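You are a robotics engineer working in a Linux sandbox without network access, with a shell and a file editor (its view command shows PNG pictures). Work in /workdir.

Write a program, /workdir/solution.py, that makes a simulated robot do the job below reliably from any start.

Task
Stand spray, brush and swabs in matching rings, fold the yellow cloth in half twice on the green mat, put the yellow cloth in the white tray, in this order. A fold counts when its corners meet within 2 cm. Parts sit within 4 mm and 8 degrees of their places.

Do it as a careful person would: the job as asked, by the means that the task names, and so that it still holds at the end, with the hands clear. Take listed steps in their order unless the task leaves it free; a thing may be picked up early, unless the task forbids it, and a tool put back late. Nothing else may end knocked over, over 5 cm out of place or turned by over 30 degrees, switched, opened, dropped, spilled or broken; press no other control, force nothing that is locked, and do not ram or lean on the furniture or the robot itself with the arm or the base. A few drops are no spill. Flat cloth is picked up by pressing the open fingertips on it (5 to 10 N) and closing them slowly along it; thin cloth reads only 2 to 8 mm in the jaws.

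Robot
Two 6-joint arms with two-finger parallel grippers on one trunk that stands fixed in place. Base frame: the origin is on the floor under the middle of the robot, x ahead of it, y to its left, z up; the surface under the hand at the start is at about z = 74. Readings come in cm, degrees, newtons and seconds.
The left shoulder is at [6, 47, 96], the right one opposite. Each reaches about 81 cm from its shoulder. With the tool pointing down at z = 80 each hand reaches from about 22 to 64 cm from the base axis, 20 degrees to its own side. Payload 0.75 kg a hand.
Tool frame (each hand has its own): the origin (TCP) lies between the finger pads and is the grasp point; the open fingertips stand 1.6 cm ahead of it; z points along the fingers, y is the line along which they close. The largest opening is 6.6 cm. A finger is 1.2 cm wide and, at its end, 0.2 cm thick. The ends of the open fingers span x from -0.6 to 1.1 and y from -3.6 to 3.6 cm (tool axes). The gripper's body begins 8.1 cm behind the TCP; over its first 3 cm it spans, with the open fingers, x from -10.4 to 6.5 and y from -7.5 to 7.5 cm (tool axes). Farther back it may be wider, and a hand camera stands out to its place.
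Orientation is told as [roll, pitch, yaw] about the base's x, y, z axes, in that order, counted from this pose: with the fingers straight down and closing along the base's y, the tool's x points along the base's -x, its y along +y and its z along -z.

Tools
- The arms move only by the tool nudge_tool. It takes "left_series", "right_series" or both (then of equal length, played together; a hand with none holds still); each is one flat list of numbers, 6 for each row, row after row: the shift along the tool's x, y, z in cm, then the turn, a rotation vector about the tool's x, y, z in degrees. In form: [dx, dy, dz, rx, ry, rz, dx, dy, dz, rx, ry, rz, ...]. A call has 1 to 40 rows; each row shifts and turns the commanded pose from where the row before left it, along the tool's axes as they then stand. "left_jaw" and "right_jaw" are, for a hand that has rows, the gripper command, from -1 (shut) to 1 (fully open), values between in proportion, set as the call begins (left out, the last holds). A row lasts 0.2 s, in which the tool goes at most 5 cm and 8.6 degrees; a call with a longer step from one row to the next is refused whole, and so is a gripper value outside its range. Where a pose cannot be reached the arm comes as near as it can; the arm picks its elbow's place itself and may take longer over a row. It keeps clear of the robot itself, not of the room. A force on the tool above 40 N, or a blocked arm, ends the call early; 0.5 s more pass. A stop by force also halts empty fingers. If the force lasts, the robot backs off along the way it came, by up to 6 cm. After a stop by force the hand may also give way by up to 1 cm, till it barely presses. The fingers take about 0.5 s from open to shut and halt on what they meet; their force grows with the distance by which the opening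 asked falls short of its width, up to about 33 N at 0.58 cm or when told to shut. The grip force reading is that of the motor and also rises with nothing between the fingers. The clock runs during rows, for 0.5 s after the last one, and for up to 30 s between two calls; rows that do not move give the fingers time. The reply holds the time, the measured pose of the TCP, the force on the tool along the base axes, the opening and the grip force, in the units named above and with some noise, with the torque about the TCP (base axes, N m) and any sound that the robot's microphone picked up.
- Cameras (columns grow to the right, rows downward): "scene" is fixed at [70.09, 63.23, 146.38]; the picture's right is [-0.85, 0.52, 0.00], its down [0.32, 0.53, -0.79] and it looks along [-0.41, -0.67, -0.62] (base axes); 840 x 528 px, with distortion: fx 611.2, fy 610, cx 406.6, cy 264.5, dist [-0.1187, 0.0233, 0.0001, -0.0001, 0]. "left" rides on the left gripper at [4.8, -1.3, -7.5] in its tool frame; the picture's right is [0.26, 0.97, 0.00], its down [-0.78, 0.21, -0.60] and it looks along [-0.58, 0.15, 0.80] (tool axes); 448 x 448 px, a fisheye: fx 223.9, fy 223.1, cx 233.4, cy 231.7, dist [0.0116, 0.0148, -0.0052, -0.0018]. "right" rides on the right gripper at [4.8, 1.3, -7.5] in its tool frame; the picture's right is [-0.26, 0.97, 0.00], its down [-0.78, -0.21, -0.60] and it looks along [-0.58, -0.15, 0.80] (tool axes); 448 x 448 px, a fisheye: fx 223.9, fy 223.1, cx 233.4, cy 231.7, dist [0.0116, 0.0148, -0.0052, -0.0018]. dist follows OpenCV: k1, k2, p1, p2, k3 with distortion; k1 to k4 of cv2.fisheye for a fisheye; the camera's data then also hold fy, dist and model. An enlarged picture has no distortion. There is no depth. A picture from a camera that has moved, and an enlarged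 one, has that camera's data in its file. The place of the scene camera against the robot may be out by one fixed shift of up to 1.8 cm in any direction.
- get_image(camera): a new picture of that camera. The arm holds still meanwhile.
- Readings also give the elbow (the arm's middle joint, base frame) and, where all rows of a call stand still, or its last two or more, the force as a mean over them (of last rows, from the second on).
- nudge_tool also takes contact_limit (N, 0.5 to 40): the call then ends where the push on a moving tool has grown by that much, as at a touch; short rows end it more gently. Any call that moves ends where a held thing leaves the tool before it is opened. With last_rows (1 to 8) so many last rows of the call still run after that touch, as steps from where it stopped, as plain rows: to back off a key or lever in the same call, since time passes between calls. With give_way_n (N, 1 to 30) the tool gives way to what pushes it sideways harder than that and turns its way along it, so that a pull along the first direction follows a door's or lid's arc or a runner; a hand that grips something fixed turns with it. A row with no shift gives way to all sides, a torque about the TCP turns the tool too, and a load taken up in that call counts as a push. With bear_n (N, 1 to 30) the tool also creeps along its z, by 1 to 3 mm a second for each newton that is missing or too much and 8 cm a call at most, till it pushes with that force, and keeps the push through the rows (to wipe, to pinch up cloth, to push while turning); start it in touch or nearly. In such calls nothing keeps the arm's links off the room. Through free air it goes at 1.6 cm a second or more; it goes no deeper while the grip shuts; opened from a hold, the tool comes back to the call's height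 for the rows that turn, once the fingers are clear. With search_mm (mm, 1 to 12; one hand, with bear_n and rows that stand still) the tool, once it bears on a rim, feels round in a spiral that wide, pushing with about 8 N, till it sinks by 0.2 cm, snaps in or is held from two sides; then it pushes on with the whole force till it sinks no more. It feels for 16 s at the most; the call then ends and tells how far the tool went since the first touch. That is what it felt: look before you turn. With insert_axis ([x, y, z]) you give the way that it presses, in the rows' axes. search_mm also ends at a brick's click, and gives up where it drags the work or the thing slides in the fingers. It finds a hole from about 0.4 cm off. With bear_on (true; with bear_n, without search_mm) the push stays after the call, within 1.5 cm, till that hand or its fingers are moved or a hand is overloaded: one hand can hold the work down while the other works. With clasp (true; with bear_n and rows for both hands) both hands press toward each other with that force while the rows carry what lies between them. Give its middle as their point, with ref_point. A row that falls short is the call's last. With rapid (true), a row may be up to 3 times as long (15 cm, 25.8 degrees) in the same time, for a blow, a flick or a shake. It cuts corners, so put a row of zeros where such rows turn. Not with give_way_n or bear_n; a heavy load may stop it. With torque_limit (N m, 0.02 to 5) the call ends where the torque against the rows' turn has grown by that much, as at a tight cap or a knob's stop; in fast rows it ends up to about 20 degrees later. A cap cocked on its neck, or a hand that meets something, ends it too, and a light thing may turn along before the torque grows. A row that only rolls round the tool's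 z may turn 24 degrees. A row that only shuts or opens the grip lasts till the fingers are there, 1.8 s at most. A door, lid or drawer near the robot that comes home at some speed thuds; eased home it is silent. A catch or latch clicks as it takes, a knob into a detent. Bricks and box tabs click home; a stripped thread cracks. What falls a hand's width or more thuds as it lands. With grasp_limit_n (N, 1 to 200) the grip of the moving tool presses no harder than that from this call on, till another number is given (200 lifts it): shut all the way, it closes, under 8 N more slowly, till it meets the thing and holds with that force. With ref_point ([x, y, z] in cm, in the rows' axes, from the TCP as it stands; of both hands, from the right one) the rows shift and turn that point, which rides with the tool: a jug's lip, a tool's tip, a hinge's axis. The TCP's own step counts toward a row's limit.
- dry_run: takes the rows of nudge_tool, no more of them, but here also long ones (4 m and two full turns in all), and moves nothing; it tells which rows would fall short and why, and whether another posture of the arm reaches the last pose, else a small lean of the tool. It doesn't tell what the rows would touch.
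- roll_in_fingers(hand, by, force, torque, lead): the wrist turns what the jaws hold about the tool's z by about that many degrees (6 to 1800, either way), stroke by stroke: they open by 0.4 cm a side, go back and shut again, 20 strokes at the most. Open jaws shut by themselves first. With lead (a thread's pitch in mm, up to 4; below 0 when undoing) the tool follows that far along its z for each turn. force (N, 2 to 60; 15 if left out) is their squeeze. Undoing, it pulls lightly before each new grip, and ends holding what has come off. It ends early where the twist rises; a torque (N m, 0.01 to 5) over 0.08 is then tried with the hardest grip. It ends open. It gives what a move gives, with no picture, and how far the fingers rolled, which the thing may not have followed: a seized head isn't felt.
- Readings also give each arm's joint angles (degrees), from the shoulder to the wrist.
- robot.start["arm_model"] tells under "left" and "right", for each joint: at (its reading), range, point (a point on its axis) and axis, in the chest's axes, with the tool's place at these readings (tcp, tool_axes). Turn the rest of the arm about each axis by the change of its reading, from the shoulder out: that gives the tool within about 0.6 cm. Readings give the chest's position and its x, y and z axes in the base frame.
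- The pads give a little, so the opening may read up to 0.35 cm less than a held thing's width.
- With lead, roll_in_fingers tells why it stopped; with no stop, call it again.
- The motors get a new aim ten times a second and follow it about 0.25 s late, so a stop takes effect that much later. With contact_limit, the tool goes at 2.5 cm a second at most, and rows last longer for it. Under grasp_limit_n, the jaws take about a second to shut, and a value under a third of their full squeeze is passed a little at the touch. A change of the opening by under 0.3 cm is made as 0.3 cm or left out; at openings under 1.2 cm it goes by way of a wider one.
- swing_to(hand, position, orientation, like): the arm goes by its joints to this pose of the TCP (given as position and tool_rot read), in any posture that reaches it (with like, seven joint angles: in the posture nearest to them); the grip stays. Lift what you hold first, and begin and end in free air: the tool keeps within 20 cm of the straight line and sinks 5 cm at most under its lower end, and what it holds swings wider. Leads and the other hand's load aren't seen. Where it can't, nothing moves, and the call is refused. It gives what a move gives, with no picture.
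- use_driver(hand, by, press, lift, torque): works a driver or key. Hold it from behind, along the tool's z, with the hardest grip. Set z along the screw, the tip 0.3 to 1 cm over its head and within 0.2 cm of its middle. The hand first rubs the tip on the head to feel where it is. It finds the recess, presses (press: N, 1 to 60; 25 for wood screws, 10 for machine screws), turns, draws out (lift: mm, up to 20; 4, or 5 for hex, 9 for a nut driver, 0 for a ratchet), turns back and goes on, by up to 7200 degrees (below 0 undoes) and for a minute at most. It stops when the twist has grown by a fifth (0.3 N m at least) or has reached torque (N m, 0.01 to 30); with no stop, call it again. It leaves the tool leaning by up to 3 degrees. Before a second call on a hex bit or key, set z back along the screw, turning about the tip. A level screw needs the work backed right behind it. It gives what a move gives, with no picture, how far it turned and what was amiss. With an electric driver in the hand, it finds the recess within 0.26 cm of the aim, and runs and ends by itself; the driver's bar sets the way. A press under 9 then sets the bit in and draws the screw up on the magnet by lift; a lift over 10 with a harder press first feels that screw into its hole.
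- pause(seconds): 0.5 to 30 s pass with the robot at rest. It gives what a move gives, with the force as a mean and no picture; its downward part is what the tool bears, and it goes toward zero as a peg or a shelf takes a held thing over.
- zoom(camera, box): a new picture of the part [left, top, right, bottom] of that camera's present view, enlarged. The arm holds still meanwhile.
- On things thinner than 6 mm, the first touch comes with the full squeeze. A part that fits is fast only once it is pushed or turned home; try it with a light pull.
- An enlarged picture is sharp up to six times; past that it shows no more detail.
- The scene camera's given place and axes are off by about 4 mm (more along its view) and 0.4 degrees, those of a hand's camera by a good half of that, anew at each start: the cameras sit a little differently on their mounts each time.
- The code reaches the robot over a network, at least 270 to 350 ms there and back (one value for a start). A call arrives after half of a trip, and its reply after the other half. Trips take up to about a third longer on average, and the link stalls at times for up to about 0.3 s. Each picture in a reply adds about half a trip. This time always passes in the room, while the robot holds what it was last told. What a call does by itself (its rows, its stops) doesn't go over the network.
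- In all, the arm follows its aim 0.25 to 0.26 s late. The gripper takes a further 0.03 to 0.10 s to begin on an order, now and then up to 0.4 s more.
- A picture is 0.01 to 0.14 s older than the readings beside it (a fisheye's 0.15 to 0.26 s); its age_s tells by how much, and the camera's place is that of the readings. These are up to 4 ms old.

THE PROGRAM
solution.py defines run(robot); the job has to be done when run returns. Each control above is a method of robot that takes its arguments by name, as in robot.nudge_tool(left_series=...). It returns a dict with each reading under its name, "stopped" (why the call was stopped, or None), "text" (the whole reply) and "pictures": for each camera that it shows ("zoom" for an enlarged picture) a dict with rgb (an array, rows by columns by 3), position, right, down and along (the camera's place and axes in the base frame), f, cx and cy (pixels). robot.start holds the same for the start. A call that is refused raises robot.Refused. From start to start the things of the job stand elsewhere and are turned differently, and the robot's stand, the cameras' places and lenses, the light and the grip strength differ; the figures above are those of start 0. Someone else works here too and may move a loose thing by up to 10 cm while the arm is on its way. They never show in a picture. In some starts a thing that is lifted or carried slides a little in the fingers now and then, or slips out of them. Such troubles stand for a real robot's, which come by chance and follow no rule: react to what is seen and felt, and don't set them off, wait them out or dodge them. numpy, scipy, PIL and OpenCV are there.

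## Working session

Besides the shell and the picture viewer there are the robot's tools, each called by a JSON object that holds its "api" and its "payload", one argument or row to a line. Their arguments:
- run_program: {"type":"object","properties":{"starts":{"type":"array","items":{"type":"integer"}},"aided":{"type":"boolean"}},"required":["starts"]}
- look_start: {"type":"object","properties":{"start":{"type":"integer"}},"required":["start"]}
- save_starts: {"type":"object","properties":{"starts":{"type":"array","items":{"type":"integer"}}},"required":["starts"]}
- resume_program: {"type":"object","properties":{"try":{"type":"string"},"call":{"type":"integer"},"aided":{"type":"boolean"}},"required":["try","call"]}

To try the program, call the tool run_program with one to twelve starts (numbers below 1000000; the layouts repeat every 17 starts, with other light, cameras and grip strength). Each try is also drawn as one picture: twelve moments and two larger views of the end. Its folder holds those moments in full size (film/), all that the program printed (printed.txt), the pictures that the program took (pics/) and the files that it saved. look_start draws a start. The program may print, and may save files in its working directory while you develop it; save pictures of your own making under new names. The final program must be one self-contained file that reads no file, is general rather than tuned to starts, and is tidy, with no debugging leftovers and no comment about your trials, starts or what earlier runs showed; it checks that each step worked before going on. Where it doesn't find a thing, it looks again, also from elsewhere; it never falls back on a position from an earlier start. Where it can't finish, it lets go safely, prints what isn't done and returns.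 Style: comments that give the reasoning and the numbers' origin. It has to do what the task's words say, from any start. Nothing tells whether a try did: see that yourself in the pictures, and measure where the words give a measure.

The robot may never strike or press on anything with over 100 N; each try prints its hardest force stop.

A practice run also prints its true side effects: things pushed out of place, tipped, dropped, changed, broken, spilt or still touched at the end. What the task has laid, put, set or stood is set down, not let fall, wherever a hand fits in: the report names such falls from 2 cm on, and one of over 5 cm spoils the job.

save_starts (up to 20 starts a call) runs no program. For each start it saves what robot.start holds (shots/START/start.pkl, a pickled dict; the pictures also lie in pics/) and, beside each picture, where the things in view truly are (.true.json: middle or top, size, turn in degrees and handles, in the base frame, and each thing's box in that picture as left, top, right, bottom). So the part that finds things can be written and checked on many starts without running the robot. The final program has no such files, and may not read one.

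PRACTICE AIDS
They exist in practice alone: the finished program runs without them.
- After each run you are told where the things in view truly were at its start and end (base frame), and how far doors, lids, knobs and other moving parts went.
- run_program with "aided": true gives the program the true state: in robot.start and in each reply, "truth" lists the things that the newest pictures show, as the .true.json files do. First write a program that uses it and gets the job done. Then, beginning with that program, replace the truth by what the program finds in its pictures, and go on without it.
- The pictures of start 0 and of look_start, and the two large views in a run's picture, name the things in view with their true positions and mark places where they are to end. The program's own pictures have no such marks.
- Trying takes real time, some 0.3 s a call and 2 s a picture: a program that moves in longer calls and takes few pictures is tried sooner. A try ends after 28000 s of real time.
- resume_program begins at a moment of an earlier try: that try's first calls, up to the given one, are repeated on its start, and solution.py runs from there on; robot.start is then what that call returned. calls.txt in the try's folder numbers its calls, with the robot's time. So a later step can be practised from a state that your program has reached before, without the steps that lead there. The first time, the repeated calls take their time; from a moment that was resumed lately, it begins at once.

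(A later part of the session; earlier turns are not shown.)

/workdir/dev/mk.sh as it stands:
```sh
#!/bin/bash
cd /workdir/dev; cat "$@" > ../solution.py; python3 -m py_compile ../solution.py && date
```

View /tmp/m.png

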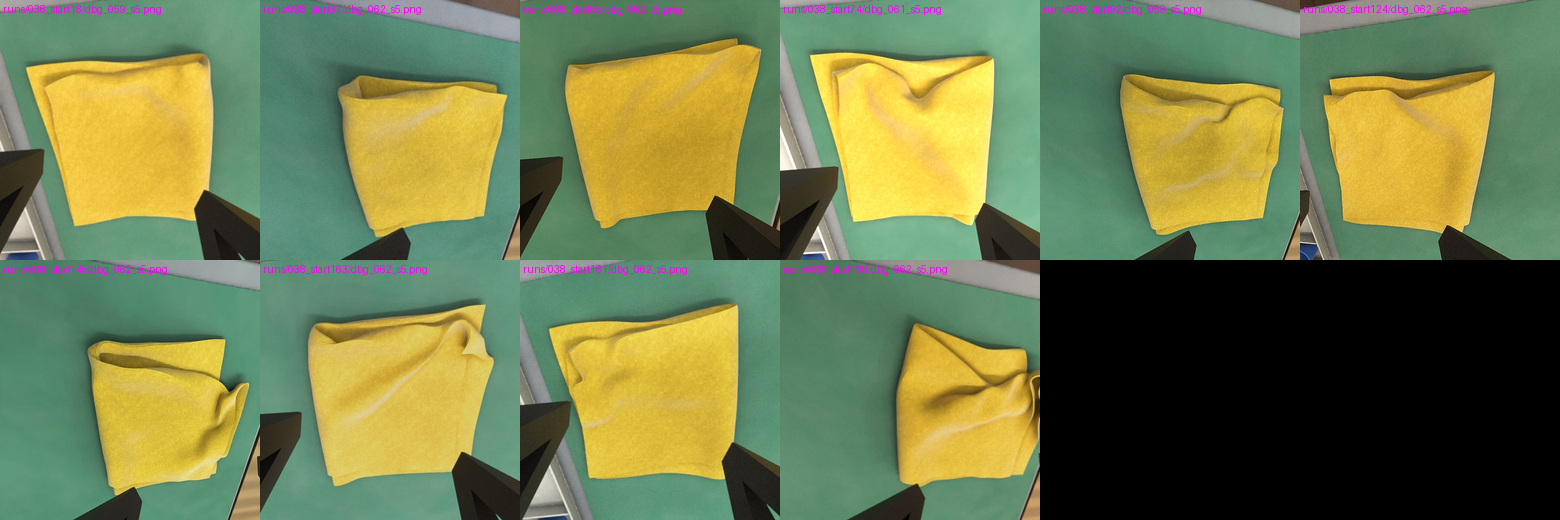

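```bash
cd /workdir/src; wc -l *.py; cat mk.sh; cat a_base.py dbg.py
```

```text
  168 a_base.py
  233 b_rig.py
  110 c_mat.py
  268 d_solids.py
   60 dbg.py
  126 e_bench.py
  233 f_items.py
  234 g_cloth.py
  191 x_all.py
  156 x_swing.py
   12 z_items.py
 1791 total
#!/bin/bash
cd /workdir/src; cat a_base.py dbg.py "$@" > ../solution.py; python3 -m py_compile ../solution.py && date
import copy

import cv2
import numpy as np
from scipy.spatial import cKDTree
from scipy.spatial.transform import Rotation

# Lengths are in cm and angles in degrees throughout. A pose is a pair (point, 3 x 3 axes).
UP = np.array([0.0, 0.0, 1.0])
FINGERS_DOWN = np.diag([-1.0, 1.0, -1.0])   # the tool's axes at roll = pitch = yaw = 0
TABLE = 74.0                                # the world's heights are counted from the table top
MAT_TOP, MAT_SIZE = TABLE + 0.2, 41.6       # measured on the mat


class Trouble(Exception):
    """A step could not be finished; the message says which."""


# ---------------------------------------------------------------- geometry

def unit(v):
    return v / (np.linalg.norm(v, axis=-1, keepdims=True) + 1e-12)


def length(v):
    return np.linalg.norm(v, axis=-1)


def turn(vector):
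    return Rotation.from_rotvec(vector, degrees=True).as_matrix()


def turn_vector(matrix):
    return Rotation.from_matrix(matrix).as_rotvec(degrees=True)


def turn_between(a, b):
    """The shortest turn that takes direction a to direction b."""
    return turn(unit(np.cross(a, b)) * np.degrees(np.arccos(np.clip(unit(a) @ unit(b), -1, 1))))


def across(axis, toward):
    """The direction square to an axis that lies nearest to another direction."""
    return unit(toward - (toward @ axis) * axis)


def heading(angle):
    return np.array([np.cos(np.radians(angle)), np.sin(np.radians(angle)), 0.0])


def bearing(v):
    return np.degrees(np.arctan2(v[1], v[0]))


def wrap(angle):
    return (angle + 180) % 360 - 180


def at_height(point, z):
    return np.array([point[0], point[1], z], float)


def tool_axes(yaw, lean=0.0, toward=None):
    """Fingers down, turned by yaw, their tips then leant toward a bearing (the yaw if none is given)."""
    toward = yaw if toward is None else toward
    return turn(heading(toward - 90) * lean) @ turn(UP * yaw) @ FINGERS_DOWN


def blend(a, b, share):
    """The pose that lies a share of the way from pose a to pose b."""
    return a[0] + share * (b[0] - a[0]), turn(share * turn_vector(b[1] @ a[1].T)) @ a[1]


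# ---------------------------------------------------------------- cameras

class View:
    """A picture with its camera model. `blocked` marks pixels that show the camera's own hand."""

    def __init__(self, picture):
        self.rgb = picture["rgb"]
        self.eye = np.array(picture["position"], float)
        axes = np.array([picture["right"], picture["down"], picture["along"]], float).T
        self.axes = Rotation.from_matrix(axes).as_matrix()
        self.f = np.array([picture["f"], picture.get("fy", picture["f"])], float)
        self.centre = np.array([picture["cx"], picture["cy"]], float)
        self.fisheye = picture.get("model") == "fisheye"
        self.dist = np.array(picture.get("dist", [0.0] * 5), float)
        self.size = np.array(self.rgb.shape[1::-1])
        self.blocked = np.zeros(self.rgb.shape[:2], np.uint8)
        self.smooth = cv2.GaussianBlur(self.rgb.astype(np.float32), (0, 0), 0.7)

    def moved(self, shift, rotation, about):
        view = copy.copy(self)
        view.eye = about + rotation @ (self.eye - about) + shift
        view.axes = rotation @ self.axes
        return view

    def _stretch(self, r):
        """The lens model's radial factor (OpenCV's; the tangential terms are under 0.1 px)."""
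        k, r2 = self.dist, r * r
        if self.fisheye:
            return 1 + r2 * (k[0] + r2 * (k[1] + r2 * (k[2] + r2 * k[3])))
        return 1 + r2 * (k[0] + r2 * k[1])

    def project(self, points):
        local = (np.asarray(points) - self.eye) @ self.axes
        side = length(local[..., :2]) + 1e-9
        angle = np.arctan2(side, local[..., 2])
        # Angles far outside the field of view are capped, where the lens polynomial would fold back.
        r = np.minimum(angle, 1.6) if self.fisheye else np.tan(np.minimum(angle, 1.0))
        return local[..., :2] * (r * self._stretch(r) / side)[..., None] * self.f + self.centre

    def rays(self, pixels):
        xy = (np.asarray(pixels, float) - self.centre) / self.f
        r = seen = length(xy) + 1e-9
        for _ in range(8):
            r = seen / self._stretch(r)
        angle = r if self.fisheye else np.arctan(r)
        local = np.concatenate([xy * (np.sin(angle) / seen)[..., None], np.cos(angle)[..., None]], -1)
        return local @ self.axes.T

    def on_level(self, pixels, z):
        rays = self.rays(pixels)
        return self.eye + rays * ((z - self.eye[2]) / np.minimum(rays[..., 2], -1e-3))[..., None]

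    def sample(self, image, pixels):
        """Bilinear samples of an image, of this picture's size, at pixels of any shape."""
        flat = np.asarray(pixels, np.float32).reshape(-1, 2)
        # remap wants a map of under 32767 pixels a side, so the list is folded into rows.
        rows = np.resize(flat, (len(flat) // 256 + 1, 256, 2)) if len(flat) else np.zeros((1, 256, 2), np.float32)
        values = cv2.remap(np.asarray(image, np.float32), rows[..., 0], rows[..., 1], cv2.INTER_LINEAR)
        return values.reshape(rows.shape[0] * 256, -1)[:len(flat)].reshape(pixels.shape[:-1] + image.shape[2:])

    def shows(self, points):
        pixels = self.project(points)
        inside = ((pixels > 3) & (pixels < self.size - 4)).all(-1)
        column, row = np.moveaxis(np.clip(pixels, 0, self.size - 1).astype(int), -1, 0)
        return inside & (self.blocked[row, column] == 0)

    def block(self, points, margin=0):
        """Mark the convex hull of some points as hidden, on a copy of the mask."""
        hull = cv2.convexHull(np.clip(self.project(points), -3000, 3000).astype(np.int32))
        self.blocked = cv2.fillConvexPoly(self.blocked.copy(), hull, 1)
        if margin:
            cv2.polylines(self.blocked, [hull], True, 1, 2 * int(margin))

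    def colours(self, points):
        """The colours seen at some points, with the grain smoothed."""
        return self.sample(self.smooth, self.project(points))


def hsv(rgb):
    values = np.asarray(rgb, np.float32).reshape(-1, 1, 3) / 255
    return np.moveaxis((cv2.cvtColor(values, cv2.COLOR_RGB2HSV) if len(values) else values).reshape(rgb.shape), -1, 0)


def is_green(rgb):
    """The mat has hue 137 to 162 and saturation 0.3 to 0.45; the table's saturation is under 0.18."""
    hue, saturation, value = hsv(rgb)
    return (hue > 115) & (hue < 180) & (saturation > 0.22) & (value > 0.22)


def is_yellow(rgb):
    """The cloth has hue 42 to 61 and saturation 0.45 to 0.76; wood lies under hue 38."""
    hue, saturation, value = hsv(rgb)
    return (hue > 38) & (hue < 75) & (saturation > 0.3) & (value > 0.4)


import os as _os, re as _re, pickle as _pickle
from PIL import Image as _Image
np.set_printoptions(precision=2, suppress=True, linewidth=200)
_m = _re.findall(r'start(\d+)', _os.getcwd())
START = int(_m[0]) if _m else -1
VAR = START // 17
class _Log:
    def __init__(s): s.f = open('out.txt', 'w') if _m else None; s.calls = []; s.n = 0; s.pics = []; s.truth = {}; s.clock = 0; s.ims = []
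    def wrap(s, robot):
        log = s
        class W:
            def __getattr__(w, k):
                a = getattr(robot, k)
                if k in ('start', 'Refused'): return a
                def f(**kw):
                    r = a(**kw); log.n += 1; log.clock = r.get('clock', log.clock); log.see(r); return r
                return f
        s.see(robot.start); return W()
    def see(s, r):
        for t in r.get('truth') or []: s.truth[t['name'] + ('_top' if 'top' in t else '')] = t
    def call(s, rig, aims, reply, options):
        s.calls.append(dict(n=s.n, opt=dict(options), stopped=reply['stopped'], clock=reply['clock'], **{h.name: dict(aim=h.aim, read=h.read, joints=reply[h.name + '_joint angles'], slack=h.slack, moved=h in aims, gap=h.opening, F=reply[h.name + '_wrist_force']) for h in rig.hands}))
        extra = [l for l in reply['text'].split('\n') if l and not _re.match('(clock|left_|right_|chest|left joints|right joints|truth)', l)]
        if extra or reply['stopped']: P('   text:', reply['stopped'], extra)
    def picture(s, rig, hand, view):
        s.pics.append(dict(n=s.n, cam=hand.name if hand else 'scene', off=(hand.shift, hand.rotation, hand.read[0]) if hand else rig.scene_error, pose=hand.pose if hand else None, gap=hand.opening if hand else None))
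    drawing = False
    def edges(s, view, points, seen, good, first):
        if first: s.e = []
        s.e.append((view, points, seen, good))
    def draw(s, H):
        s.cov = np.linalg.inv(H)
        if not s.drawing: return
        last = s.e[-len(s.e) // 7:]
        for view in {id(e[0]): e[0] for e in last}.values():
            U = np.concatenate([view.project(e[1]) for e in last if e[0] is view]); S = np.concatenate([e[2] for e in last if e[0] is view]); G = np.concatenate([e[3] for e in last if e[0] is view])
            if not S.any(): continue
            a = np.maximum(U[S].min(0) - 15, 0).astype(int); b = np.minimum(U[S].max(0) + 15, view.size).astype(int); z = 300 / max(b - a)
            m = cv2.resize(view.rgb[a[1]:b[1], a[0]:b[0]], None, fx=z, fy=z, interpolation=cv2.INTER_CUBIC)
            for u, sn, g in zip(U, S, G): cv2.circle(m, tuple(((u - a + .5) * z).astype(int).tolist()), 1, (0, 255, 0) if g else (255, 0, 255) if sn else (255, 255, 0), -1)
            s.k = getattr(s, 'k', 0) + 1; cv2.putText(m, str(s.n), (2, 12), 0, .45, (255, 255, 0)); s.image(m, '%03d' % s.k)
    def keep(s, tag, *views, **extra):
        if _m: _pickle.dump(dict(views=[{k: v for k, v in w.__dict__.items() if k != 'smooth'} for w in views], truth=s.truth.get('yellow cloth'), **extra), open(f'keep_{s.n:03d}_{tag}.pkl', 'wb'))
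    def save(s):
        _pickle.dump(dict(calls=s.calls, pics=s.pics), open('log.pkl', 'wb'))
    def image(s, m, tag=''):
        if _m: _Image.fromarray(m).save(f'dbg_{s.n:03d}_{tag}.png')
        else: s.ims.append(m)
LOG = _Log()
def P(*a): print(f'#{LOG.n} t={LOG.clock:.0f}', *a, file=LOG.f, flush=True)
def SHOW(tag, *hands):
    for h in hands:
        p, R = h.pose; P(tag, h.name[0], p, Rotation.from_matrix(R @ FINGERS_DOWN).as_euler('xyz', degrees=True).round(1), 'gap', h.opening, 'lag', h.aim[0] - h.read[0], 'F', LOG.calls[-1][h.name]['F'])
def TRUE(name):
    t = LOG.truth.get(name); return None if t is None else (t.get('own_corners') or (t.get('centre'), t.get('tilt')))

def SHOWMISS(poses):
    P('  miss', *[x for h, p in poses.items() for x in (h.name[0], p[0] - h.pose[0], turn_vector(p[1] @ h.pose[1].T).round(1))])
NAMES = dict(spray='screen spray', brush='dust brush', swabs='swab tube')
```

```bash
cd /workdir/src; cat b_rig.py c_mat.py
```

```text
# ---------------------------------------------------------------- the robot

FULL_OPENING = 6.6
TIP = 1.6            # the fingertips stand this far ahead of the TCP
# Friction lets each joint rest anywhere within so many degrees of its aim (measured with small steps).
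DEAD_BAND = np.array([0.14, 1.05, 0.42, 0.12, 0.23, 0.12])
SAG = 0.033          # degrees that the shoulder hangs lower for each further cm of reach (measured)


def finger_corners(opening, side):
    """Corners of one finger in the tool frame: a wedge that widens from its tip to 5.2 by 2.7 cm."""
    levels = ((TIP, 0.6, 0.0, 0.3), (-3.5, 2.7, 0.0, 2.7), (-8.1, 2.3, 0.0, 2.7))
    return np.array([[x, side * (opening / 2 + y), z]
                     for z, half, *faces in levels for x in (-half, half) for y in faces])


class Hand:
    """One hand: its readings, its arm's geometry, and how far it truly lies from where it is read.

    The true pose differs from the read one by a shift and a turn about the TCP that change only slowly
    with the posture, so they are kept from one look of the hand's camera to the next.
    """

    def __init__(self, name, start):
        self.name = name
        self.side = 1 if name == "left" else -1
        model = start["arm_model"][name]
        chain = np.array([model["point"][k] for k in (1, 3, 5)] + [model["tcp"]], float)
        self.shoulder = start["chest position"] + chain[0] @ start["chest axes"]
        self.upper_arm, self.forearm, self.wrist_to_tcp = length(np.diff(chain, axis=0))
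        self.shift, self.rotation = np.zeros(3), np.eye(3)
        self.slack = np.zeros(6)   # where each joint's aim lies in its dead band
        self.note(start)
        self.anchor()

    def note(self, reply):
        angles = Rotation.from_euler("xyz", reply[self.name + "_tool_rot"], degrees=True)
        self.read = np.array(reply[self.name + "_position"], float), angles.as_matrix() @ FINGERS_DOWN
        self.opening = reply[self.name + "_finger_gap"]

    @property
    def pose(self):
        return self.read[0] + self.shift, self.rotation @ self.read[1]

    def as_read(self, pose):
        return pose[0] - self.shift, self.rotation.T @ pose[1]

    def correct(self, shift, rotation):
        self.shift, self.rotation = self.shift + shift, rotation @ self.rotation

    def elbow_and_wrist(self, read):
        wrist = read[0] - self.wrist_to_tcp * read[1][:, 2]
        span = wrist - self.shoulder
        along = (length(span) + (self.upper_arm ** 2 - self.forearm ** 2) / length(span)) / 2
        rise = np.sqrt(max(self.upper_arm ** 2 - along ** 2, 4.0))
        return self.shoulder + along * unit(span) + rise * across(unit(span), UP), wrist

    def stretch(self, pose):
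        """How far the wrist lies beyond the arm's full length."""
        return length(self.elbow_and_wrist(self.as_read(pose))[1] - self.shoulder) - self.upper_arm - self.forearm

    def shoulder_is_free(self, pose):
        """The shoulder's range ends with the upper arm 8.8 degrees above level."""
        return unit(self.elbow_and_wrist(self.as_read(pose))[0] - self.shoulder)[2] > np.sin(np.radians(10))

    def roll(self, pose):
        """How far the last joint is turned from its middle."""
        read = self.as_read(pose)
        elbow, wrist = self.elbow_and_wrist(read)
        _, closing, fingers = read[1].T
        upright = wrap(bearing(wrist - self.shoulder) - bearing(closing) + 90)
        hinge = np.cross(wrist - elbow, fingers)
        return upright + wrap(np.degrees(np.arctan2(np.cross(hinge, closing) @ fingers, hinge @ closing)) - upright)

    def within_reach(self, pose, pivot=np.zeros(3)):
        """A pose, leant about a point of the tool away from the shoulder as far as reach asks for."""
        point, hinge = pose[0] + pose[1] @ pivot, heading(bearing(pose[0] - self.shoulder) - 90)
        for lean in range(50):
            axes = turn(hinge * lean) @ pose[1]
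            leant = point - axes @ pivot, axes
            if self.stretch(leant) < -2.0 and self.shoulder_is_free(leant):
                break
        return leant

    def reaches(self, pose):
        """Whether the arm takes a pose with something to spare at each of its limits."""
        read = self.as_read(pose)
        elbow, wrist = self.elbow_and_wrist(read)
        return (self.stretch(pose) < -1.2 and self.shoulder_is_free(pose)
                and unit(wrist - elbow) @ read[1][:, 2] < np.cos(np.radians(20))   # a straight wrist spins the forearm
                and abs(self.roll(pose)) < 169)                                    # the last joint ends at 175

    def jacobian(self, read):
        """How the tool shifts and turns for one degree of each of the six joints."""
        elbow, wrist = self.elbow_and_wrist(read)
        hinge, forearm, tool = unit(np.cross(UP, wrist - self.shoulder)), unit(wrist - elbow), read[1][:, 2]
        axes = np.array([UP, hinge, hinge, forearm, unit(np.cross(forearm, tool)), tool])
        pivots = np.array([self.shoulder, self.shoulder, elbow, wrist, wrist, wrist])
        return np.c_[np.radians(np.cross(axes, read[0] - pivots)), axes].T

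    def joint_steps(self, start, end):
        """The joints' steps between two near poses (damped, for a stretched arm)."""
        jacobian = self.jacobian(end)
        step = np.r_[end[0] - start[0], turn_vector(end[1] @ start[1].T)]
        return np.linalg.solve(jacobian.T @ jacobian + 1e-4 * np.eye(6), jacobian.T @ step)

    def aim_for(self, read):
        """The command under which the arm, with its present slack, rests at a pose."""
        lag = self.slack.copy()
        lag[1] -= SAG * (length((read[0] - self.shoulder)[:2]) - 30)
        step = self.jacobian(read) @ lag
        return read[0] + step[:3], turn(step[3:]) @ read[1]

    def lead(self, start, end):
        """The command for a short step: each joint that has to move is aimed across its dead band first."""
        # The factor lets a step of a tenth of the band ask for all of it, yet ignores the readings' noise.
        self.slack = np.clip(self.slack + 20 * self.joint_steps(start, end), -DEAD_BAND, DEAD_BAND)
        return self.aim_for(end)

    def anchor(self):
        """Count further steps from where the hand has got to."""
        self.goal, self.aim = self.read, self.aim_for(self.read)


def steps_between(starts, ends, step, angle):
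    """Several hands' moves, cut into as many equal steps as the longest needs."""
    count = max(max(length(b[0] - a[0]) / step, length(turn_vector(b[1] @ a[1].T)) / angle, 1)
                for a, b in zip(starts, ends))
    count = int(np.ceil(count))
    return [[blend(a, b, (k + 1) / count) for a, b in zip(starts, ends)] for k in range(count)]


class Rig:
    """The robot's controls, in true poses."""

    def __init__(self, robot):
        self.robot = robot
        self.left, self.right = self.hands = Hand("left", robot.start), Hand("right", robot.start)
        self.scene_error = np.zeros(3), np.eye(3)

    def play(self, hands, stages, jaws=None, hold=0, **options):
        """Lead the commanded poses through stages (one pose a hand). Returns why it was stopped, or None."""
        rows = []
        for stage in stages:
            for aims in steps_between([hand.aim for hand in hands], stage, 4.9, 8.4):   # the limits of a row
                rows.append([np.r_[(aim[0] - hand.aim[0]) @ hand.aim[1], turn_vector(hand.aim[1].T @ aim[1])]
                             for hand, aim in zip(hands, aims)])
                for hand, aim in zip(hands, aims):
                    hand.aim = aim
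        rows = np.array(rows + [np.zeros((len(hands), 6))] * hold).round(4)
        for hand, opening in (jaws or {}).items():
            options[hand.name + "_jaw"] = float(np.clip(2 * opening / FULL_OPENING - 1, -1, 1))
        for first in range(0, len(rows), 40):
            series = {hand.name + "_series": rows[first:first + 40, k].ravel().tolist() for k, hand in enumerate(hands)}
            reply = self.robot.nudge_tool(**series, **options)
            for hand in self.hands:
                hand.note(reply)
            LOG.call(self, hands, reply, options)  # dbg
            if reply["stopped"]:
                for hand in hands:
                    # A stop makes the measured pose the commanded one.
                    hand.goal, hand.aim, hand.slack = hand.read, hand.read, np.zeros(6)
                break
        return reply["stopped"]

    def move(self, paths, step=3.0, pressing=False, **options):
        """Take hands through lists of true poses, `step` cm to a row of 0.2 s.

        With `pressing`, what a hand falls short is kept as a push, and the next move goes on from the goal.
        """
        hands = list(paths)
        last, stages = [hand.goal for hand in hands], []
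        for poses in zip(*paths.values()):
            for reads in steps_between(last, [hand.as_read(pose) for hand, pose in zip(hands, poses)], step, 6.5):
                stages.append([hand.lead(a, b) for hand, a, b in zip(hands, last, reads)])
                last = reads
        for hand, goal in zip(hands, last):
            hand.goal = goal
        stopped = self.play(hands, stages, **options)
        if not (pressing or stopped):
            for hand in hands:
                hand.anchor()
        return stopped

    def stay(self, hands, rows, **options):
        return self.play(hands, [[hand.aim for hand in hands]], hold=rows - 1, **options)

    def push(self, shifts, rows, **options):
        """Shift the commands of hands that touch something, so that they keep their push."""
        self.play(list(shifts), [[(hand.aim[0] + shift * (k + 1) / rows, hand.aim[1]) for hand, shift in shifts.items()]
                                 for k in range(rows)], **options)

    def ease(self, hands):
        """Take a push back without moving."""
        for hand in hands:
            hand.goal = hand.read
        self.move({hand: [hand.pose] for hand in hands}, hold=1)

    def look(self, hand=None, box=None):
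        """A picture from a hand's camera or the scene camera, whole or enlarged, in its true place."""
        camera = hand.name if hand else "scene"
        if box is None:
            view = View(self.robot.get_image(camera=camera)["pictures"][camera])
        else:
            view = View(self.robot.zoom(camera=camera, box=box)["pictures"]["zoom"])
        LOG.picture(self, hand, view)  # dbg
        if hand is None:
            return view.moved(*self.scene_error, view.eye)
        view = view.moved(hand.shift, hand.rotation, hand.read[0])
        point, axes = hand.pose
        for side in (1, -1):
            corners = finger_corners(hand.opening, side)
            # Points along all chords, since a fisheye bends the finger's edges.
            chords = corners[:, None, None] + np.linspace(0, 1, 5)[:, None] * (corners - corners[:, None])[:, :, None]
            chords = chords.reshape(-1, 3)
            view.block(point + chords[chords[:, 2] > -6] @ axes.T, margin=0.02 * view.f[0])
        if view.fisheye:
            pixels = np.dstack(np.meshgrid(*map(np.arange, view.size)))
            # The lens shows 61 degrees to each side, and the gripper's body fills what looks backward.
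            rays = view.rays(pixels)
            view.blocked |= (rays @ view.axes[:, 2] < np.cos(np.radians(61))) | (rays @ axes[:, 2] < 0.1)
        return view

    def enlarge(self, hand, whole, points, margin):
        """An enlarged picture of some points, with a margin in cm; `whole` is the camera's present view."""
        pixels = whole.project(points)
        middle = (pixels.min(0) + pixels.max(0)) / 2
        half = np.ptp(pixels, axis=0) / 2 + margin * whole.f / length(np.mean(points, 0) - whole.eye)
        half = whole.size * np.clip((half / whole.size).max(), 1 / 12, 1 / 3)   # sharp up to six times
        middle = np.clip(middle, half, whole.size - half)
        return self.look(hand, [int(x) for x in np.r_[middle - half, middle + half]])


# ---------------------------------------------------------------- the mat as a landmark

def border(view, matches, weights):
    """The border of one colour's area to a fraction of a pixel: pixels, outward normals, colours within and beyond.

    The weights on red, green and blue make a measure that is high on that colour and low on its neighbours.
    """
    area = matches(cv2.GaussianBlur(view.rgb, (0, 0), 1.0)).astype(np.uint8)
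    area = cv2.morphologyEx(area, cv2.MORPH_OPEN, np.ones((3, 3), np.uint8))
    contours = [c[:, 0] for c in cv2.findContours(area, cv2.RETR_LIST, cv2.CHAIN_APPROX_NONE)[0] if len(c) > 30]
    pixels = np.concatenate(contours + [np.zeros((1, 2))])[::2]
    soft = cv2.GaussianBlur(area.astype(np.float32), (0, 0), 2)
    normals = -unit(view.sample(np.dstack([cv2.Sobel(soft, -1, 1, 0), cv2.Sobel(soft, -1, 0, 1)]), pixels))
    steps = np.linspace(-2.5, 3.5, 13)
    profile = view.sample(view.smooth, pixels[:, None] + steps[:, None] * normals[:, None])
    # The edge lies where the measure has fallen half way: the area under its normalised profile.
    chroma = profile @ weights
    high, low = chroma[:, :2].mean(1), chroma[:, -2:].mean(1)
    share = np.clip((chroma - low[:, None]) / np.maximum(high - low, 1)[:, None], 0, 1)
    offset = steps[0] + (share[:, 1:] + share[:, :-1]).sum(1) * (steps[1] - steps[0]) / 2
    keep = (high - low > 0.55 * high) & ((pixels > 5) & (pixels < view.size - 6)).all(1)
    return ((pixels + offset[:, None] * normals)[keep], normals[keep],
            profile[keep, :2].mean(1), profile[keep, -2:].mean(1))


def mat_border(view):
    """Where the green meets the grey table. A darker neighbour is a finger or an arm in front of the mat."""
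    pixels, normals, within, beyond = border(view, is_green, np.array([-1.0, 1.0, 0.0]))
    keep = (beyond.max(1) > 0.7 * within.max(1)) & (hsv(beyond)[1] < 0.25)
    return pixels[keep], normals[keep]


def on_level(view, pixels, normals, z):
    """Border pixels and their normals, laid on a level."""
    points = view.on_level(pixels, z)
    return points, unit(np.cross(UP, view.on_level(pixels + normals[:, ::-1] * [-1, 1], z) - points))


class Mat:
    def __init__(self, middle, yaw):
        self.middle, self.yaw = at_height(middle, MAT_TOP), yaw

    def outline(self):
        steps = np.arange(-MAT_SIZE / 2, MAT_SIZE / 2, 0.1)[:, None]
        normals = [heading(self.yaw + 90 * k) for k in range(4)]
        points = [self.middle + n * MAT_SIZE / 2 + steps * np.cross(UP, n) for n in normals]
        return np.concatenate(points), np.repeat(normals, len(steps), 0)

    def holds(self, points, margin=0.0):
        local = (points - self.middle) @ turn(UP * self.yaw)
        return np.abs(local[..., :2]).max(-1) < MAT_SIZE / 2 + margin


def find_mat(view):
    """The square of the mat's size on which most of the green border lies, or None."""
    points, normals = on_level(view, *mat_border(view), MAT_TOP)
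    near = length(points[:, :2]) < 110   # no farther than the arms could work
    points, normals = points[near], normals[near]
    best, most = None, 60
    for yaw in np.arange(-45, 45, 0.5):
        middle, support = np.zeros(3), []
        for axis in (heading(yaw), heading(yaw + 90)):
            facing = normals @ axis
            votes = (points @ axis - np.sign(facing) * MAT_SIZE / 2)[np.abs(facing) > 0.95]
            if len(votes) < 15:
                break
            # Opposite edges may disagree by 1 cm, as the camera's given height is off by up to 2 cm.
            apart = np.abs(votes[:, None] - votes)
            agree = votes[apart[np.argmax((apart < 1.5).sum(1))] < 1.5]
            middle += axis * agree.mean()
            support.append(np.exp(-(apart / 0.3) ** 2).sum() ** 0.5)
        if len(support) == 2 and sum(support) > most:
            best, most = Mat(middle, yaw), sum(support)
    return best


def register(view, mat, about, spread):
    """The shift and turn (about a point) that lay the mat's border in a view on its known outline.

    spread: how far the camera may be off, in cm and degrees. Also returns the number of points that fit.
    """
    pixels, normals = mat_border(view)
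    rays, outward = view.rays(pixels), view.rays(pixels + normals)
    rays, outward = rays[rays[:, 2] < -0.15], outward[rays[:, 2] < -0.15]
    if len(rays) < 30:
        return np.zeros(3), np.eye(3), 0
    points, lines = mat.outline()
    tree, prior, error = cKDTree(points), np.diag(np.repeat(spread, 3) ** -2.0), np.zeros(6)
    # Each round trusts only points within so many pixels of their line: wide first, then narrow.
    for scale in (25, 15, 10, 6, 4, 2.5, 1.5, 1, 1, 1):
        rotation = turn(error[3:])
        arm = rotation @ (view.eye - about)
        eye, ray, beside = about + arm + error[:3], rays @ rotation.T, outward @ rotation.T
        slant = np.maximum(-ray[:, 2], 0.03)
        apart, nearest = tree.query(eye + ray * ((eye[2] - MAT_TOP) / slant)[:, None])
        sight, normal = points[nearest] - eye, lines[nearest]
        # The miss is the ray's angle to the plane through the eye and the outline's tangent.
        plane = unit(np.cross(np.cross(UP, normal), sight))
        plane *= np.sign((plane * normal).sum(1))[:, None]
        distance = length(sight)[:, None]
        miss = (plane * ray).sum(1) * view.f[0]
        slopes = view.f[0] * np.c_[plane / distance, np.radians(np.cross(ray, plane) + np.cross(arm, plane) / distance)]
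        same_side = (unit(beside - ray) * plane).sum(1) > 0.7
        close = apart < 3 * scale * distance[:, 0] / view.f[0] / slant + 0.1
        weights = same_side * close / (1 + (miss / scale) ** 2) ** 2
        weighted = slopes.T * weights / (2 * scale) ** 2
        error -= np.linalg.solve(weighted @ slopes + prior, weighted @ miss + prior @ error)
    return error[:3], turn(error[3:]), int((weights > 0.25).sum())
```

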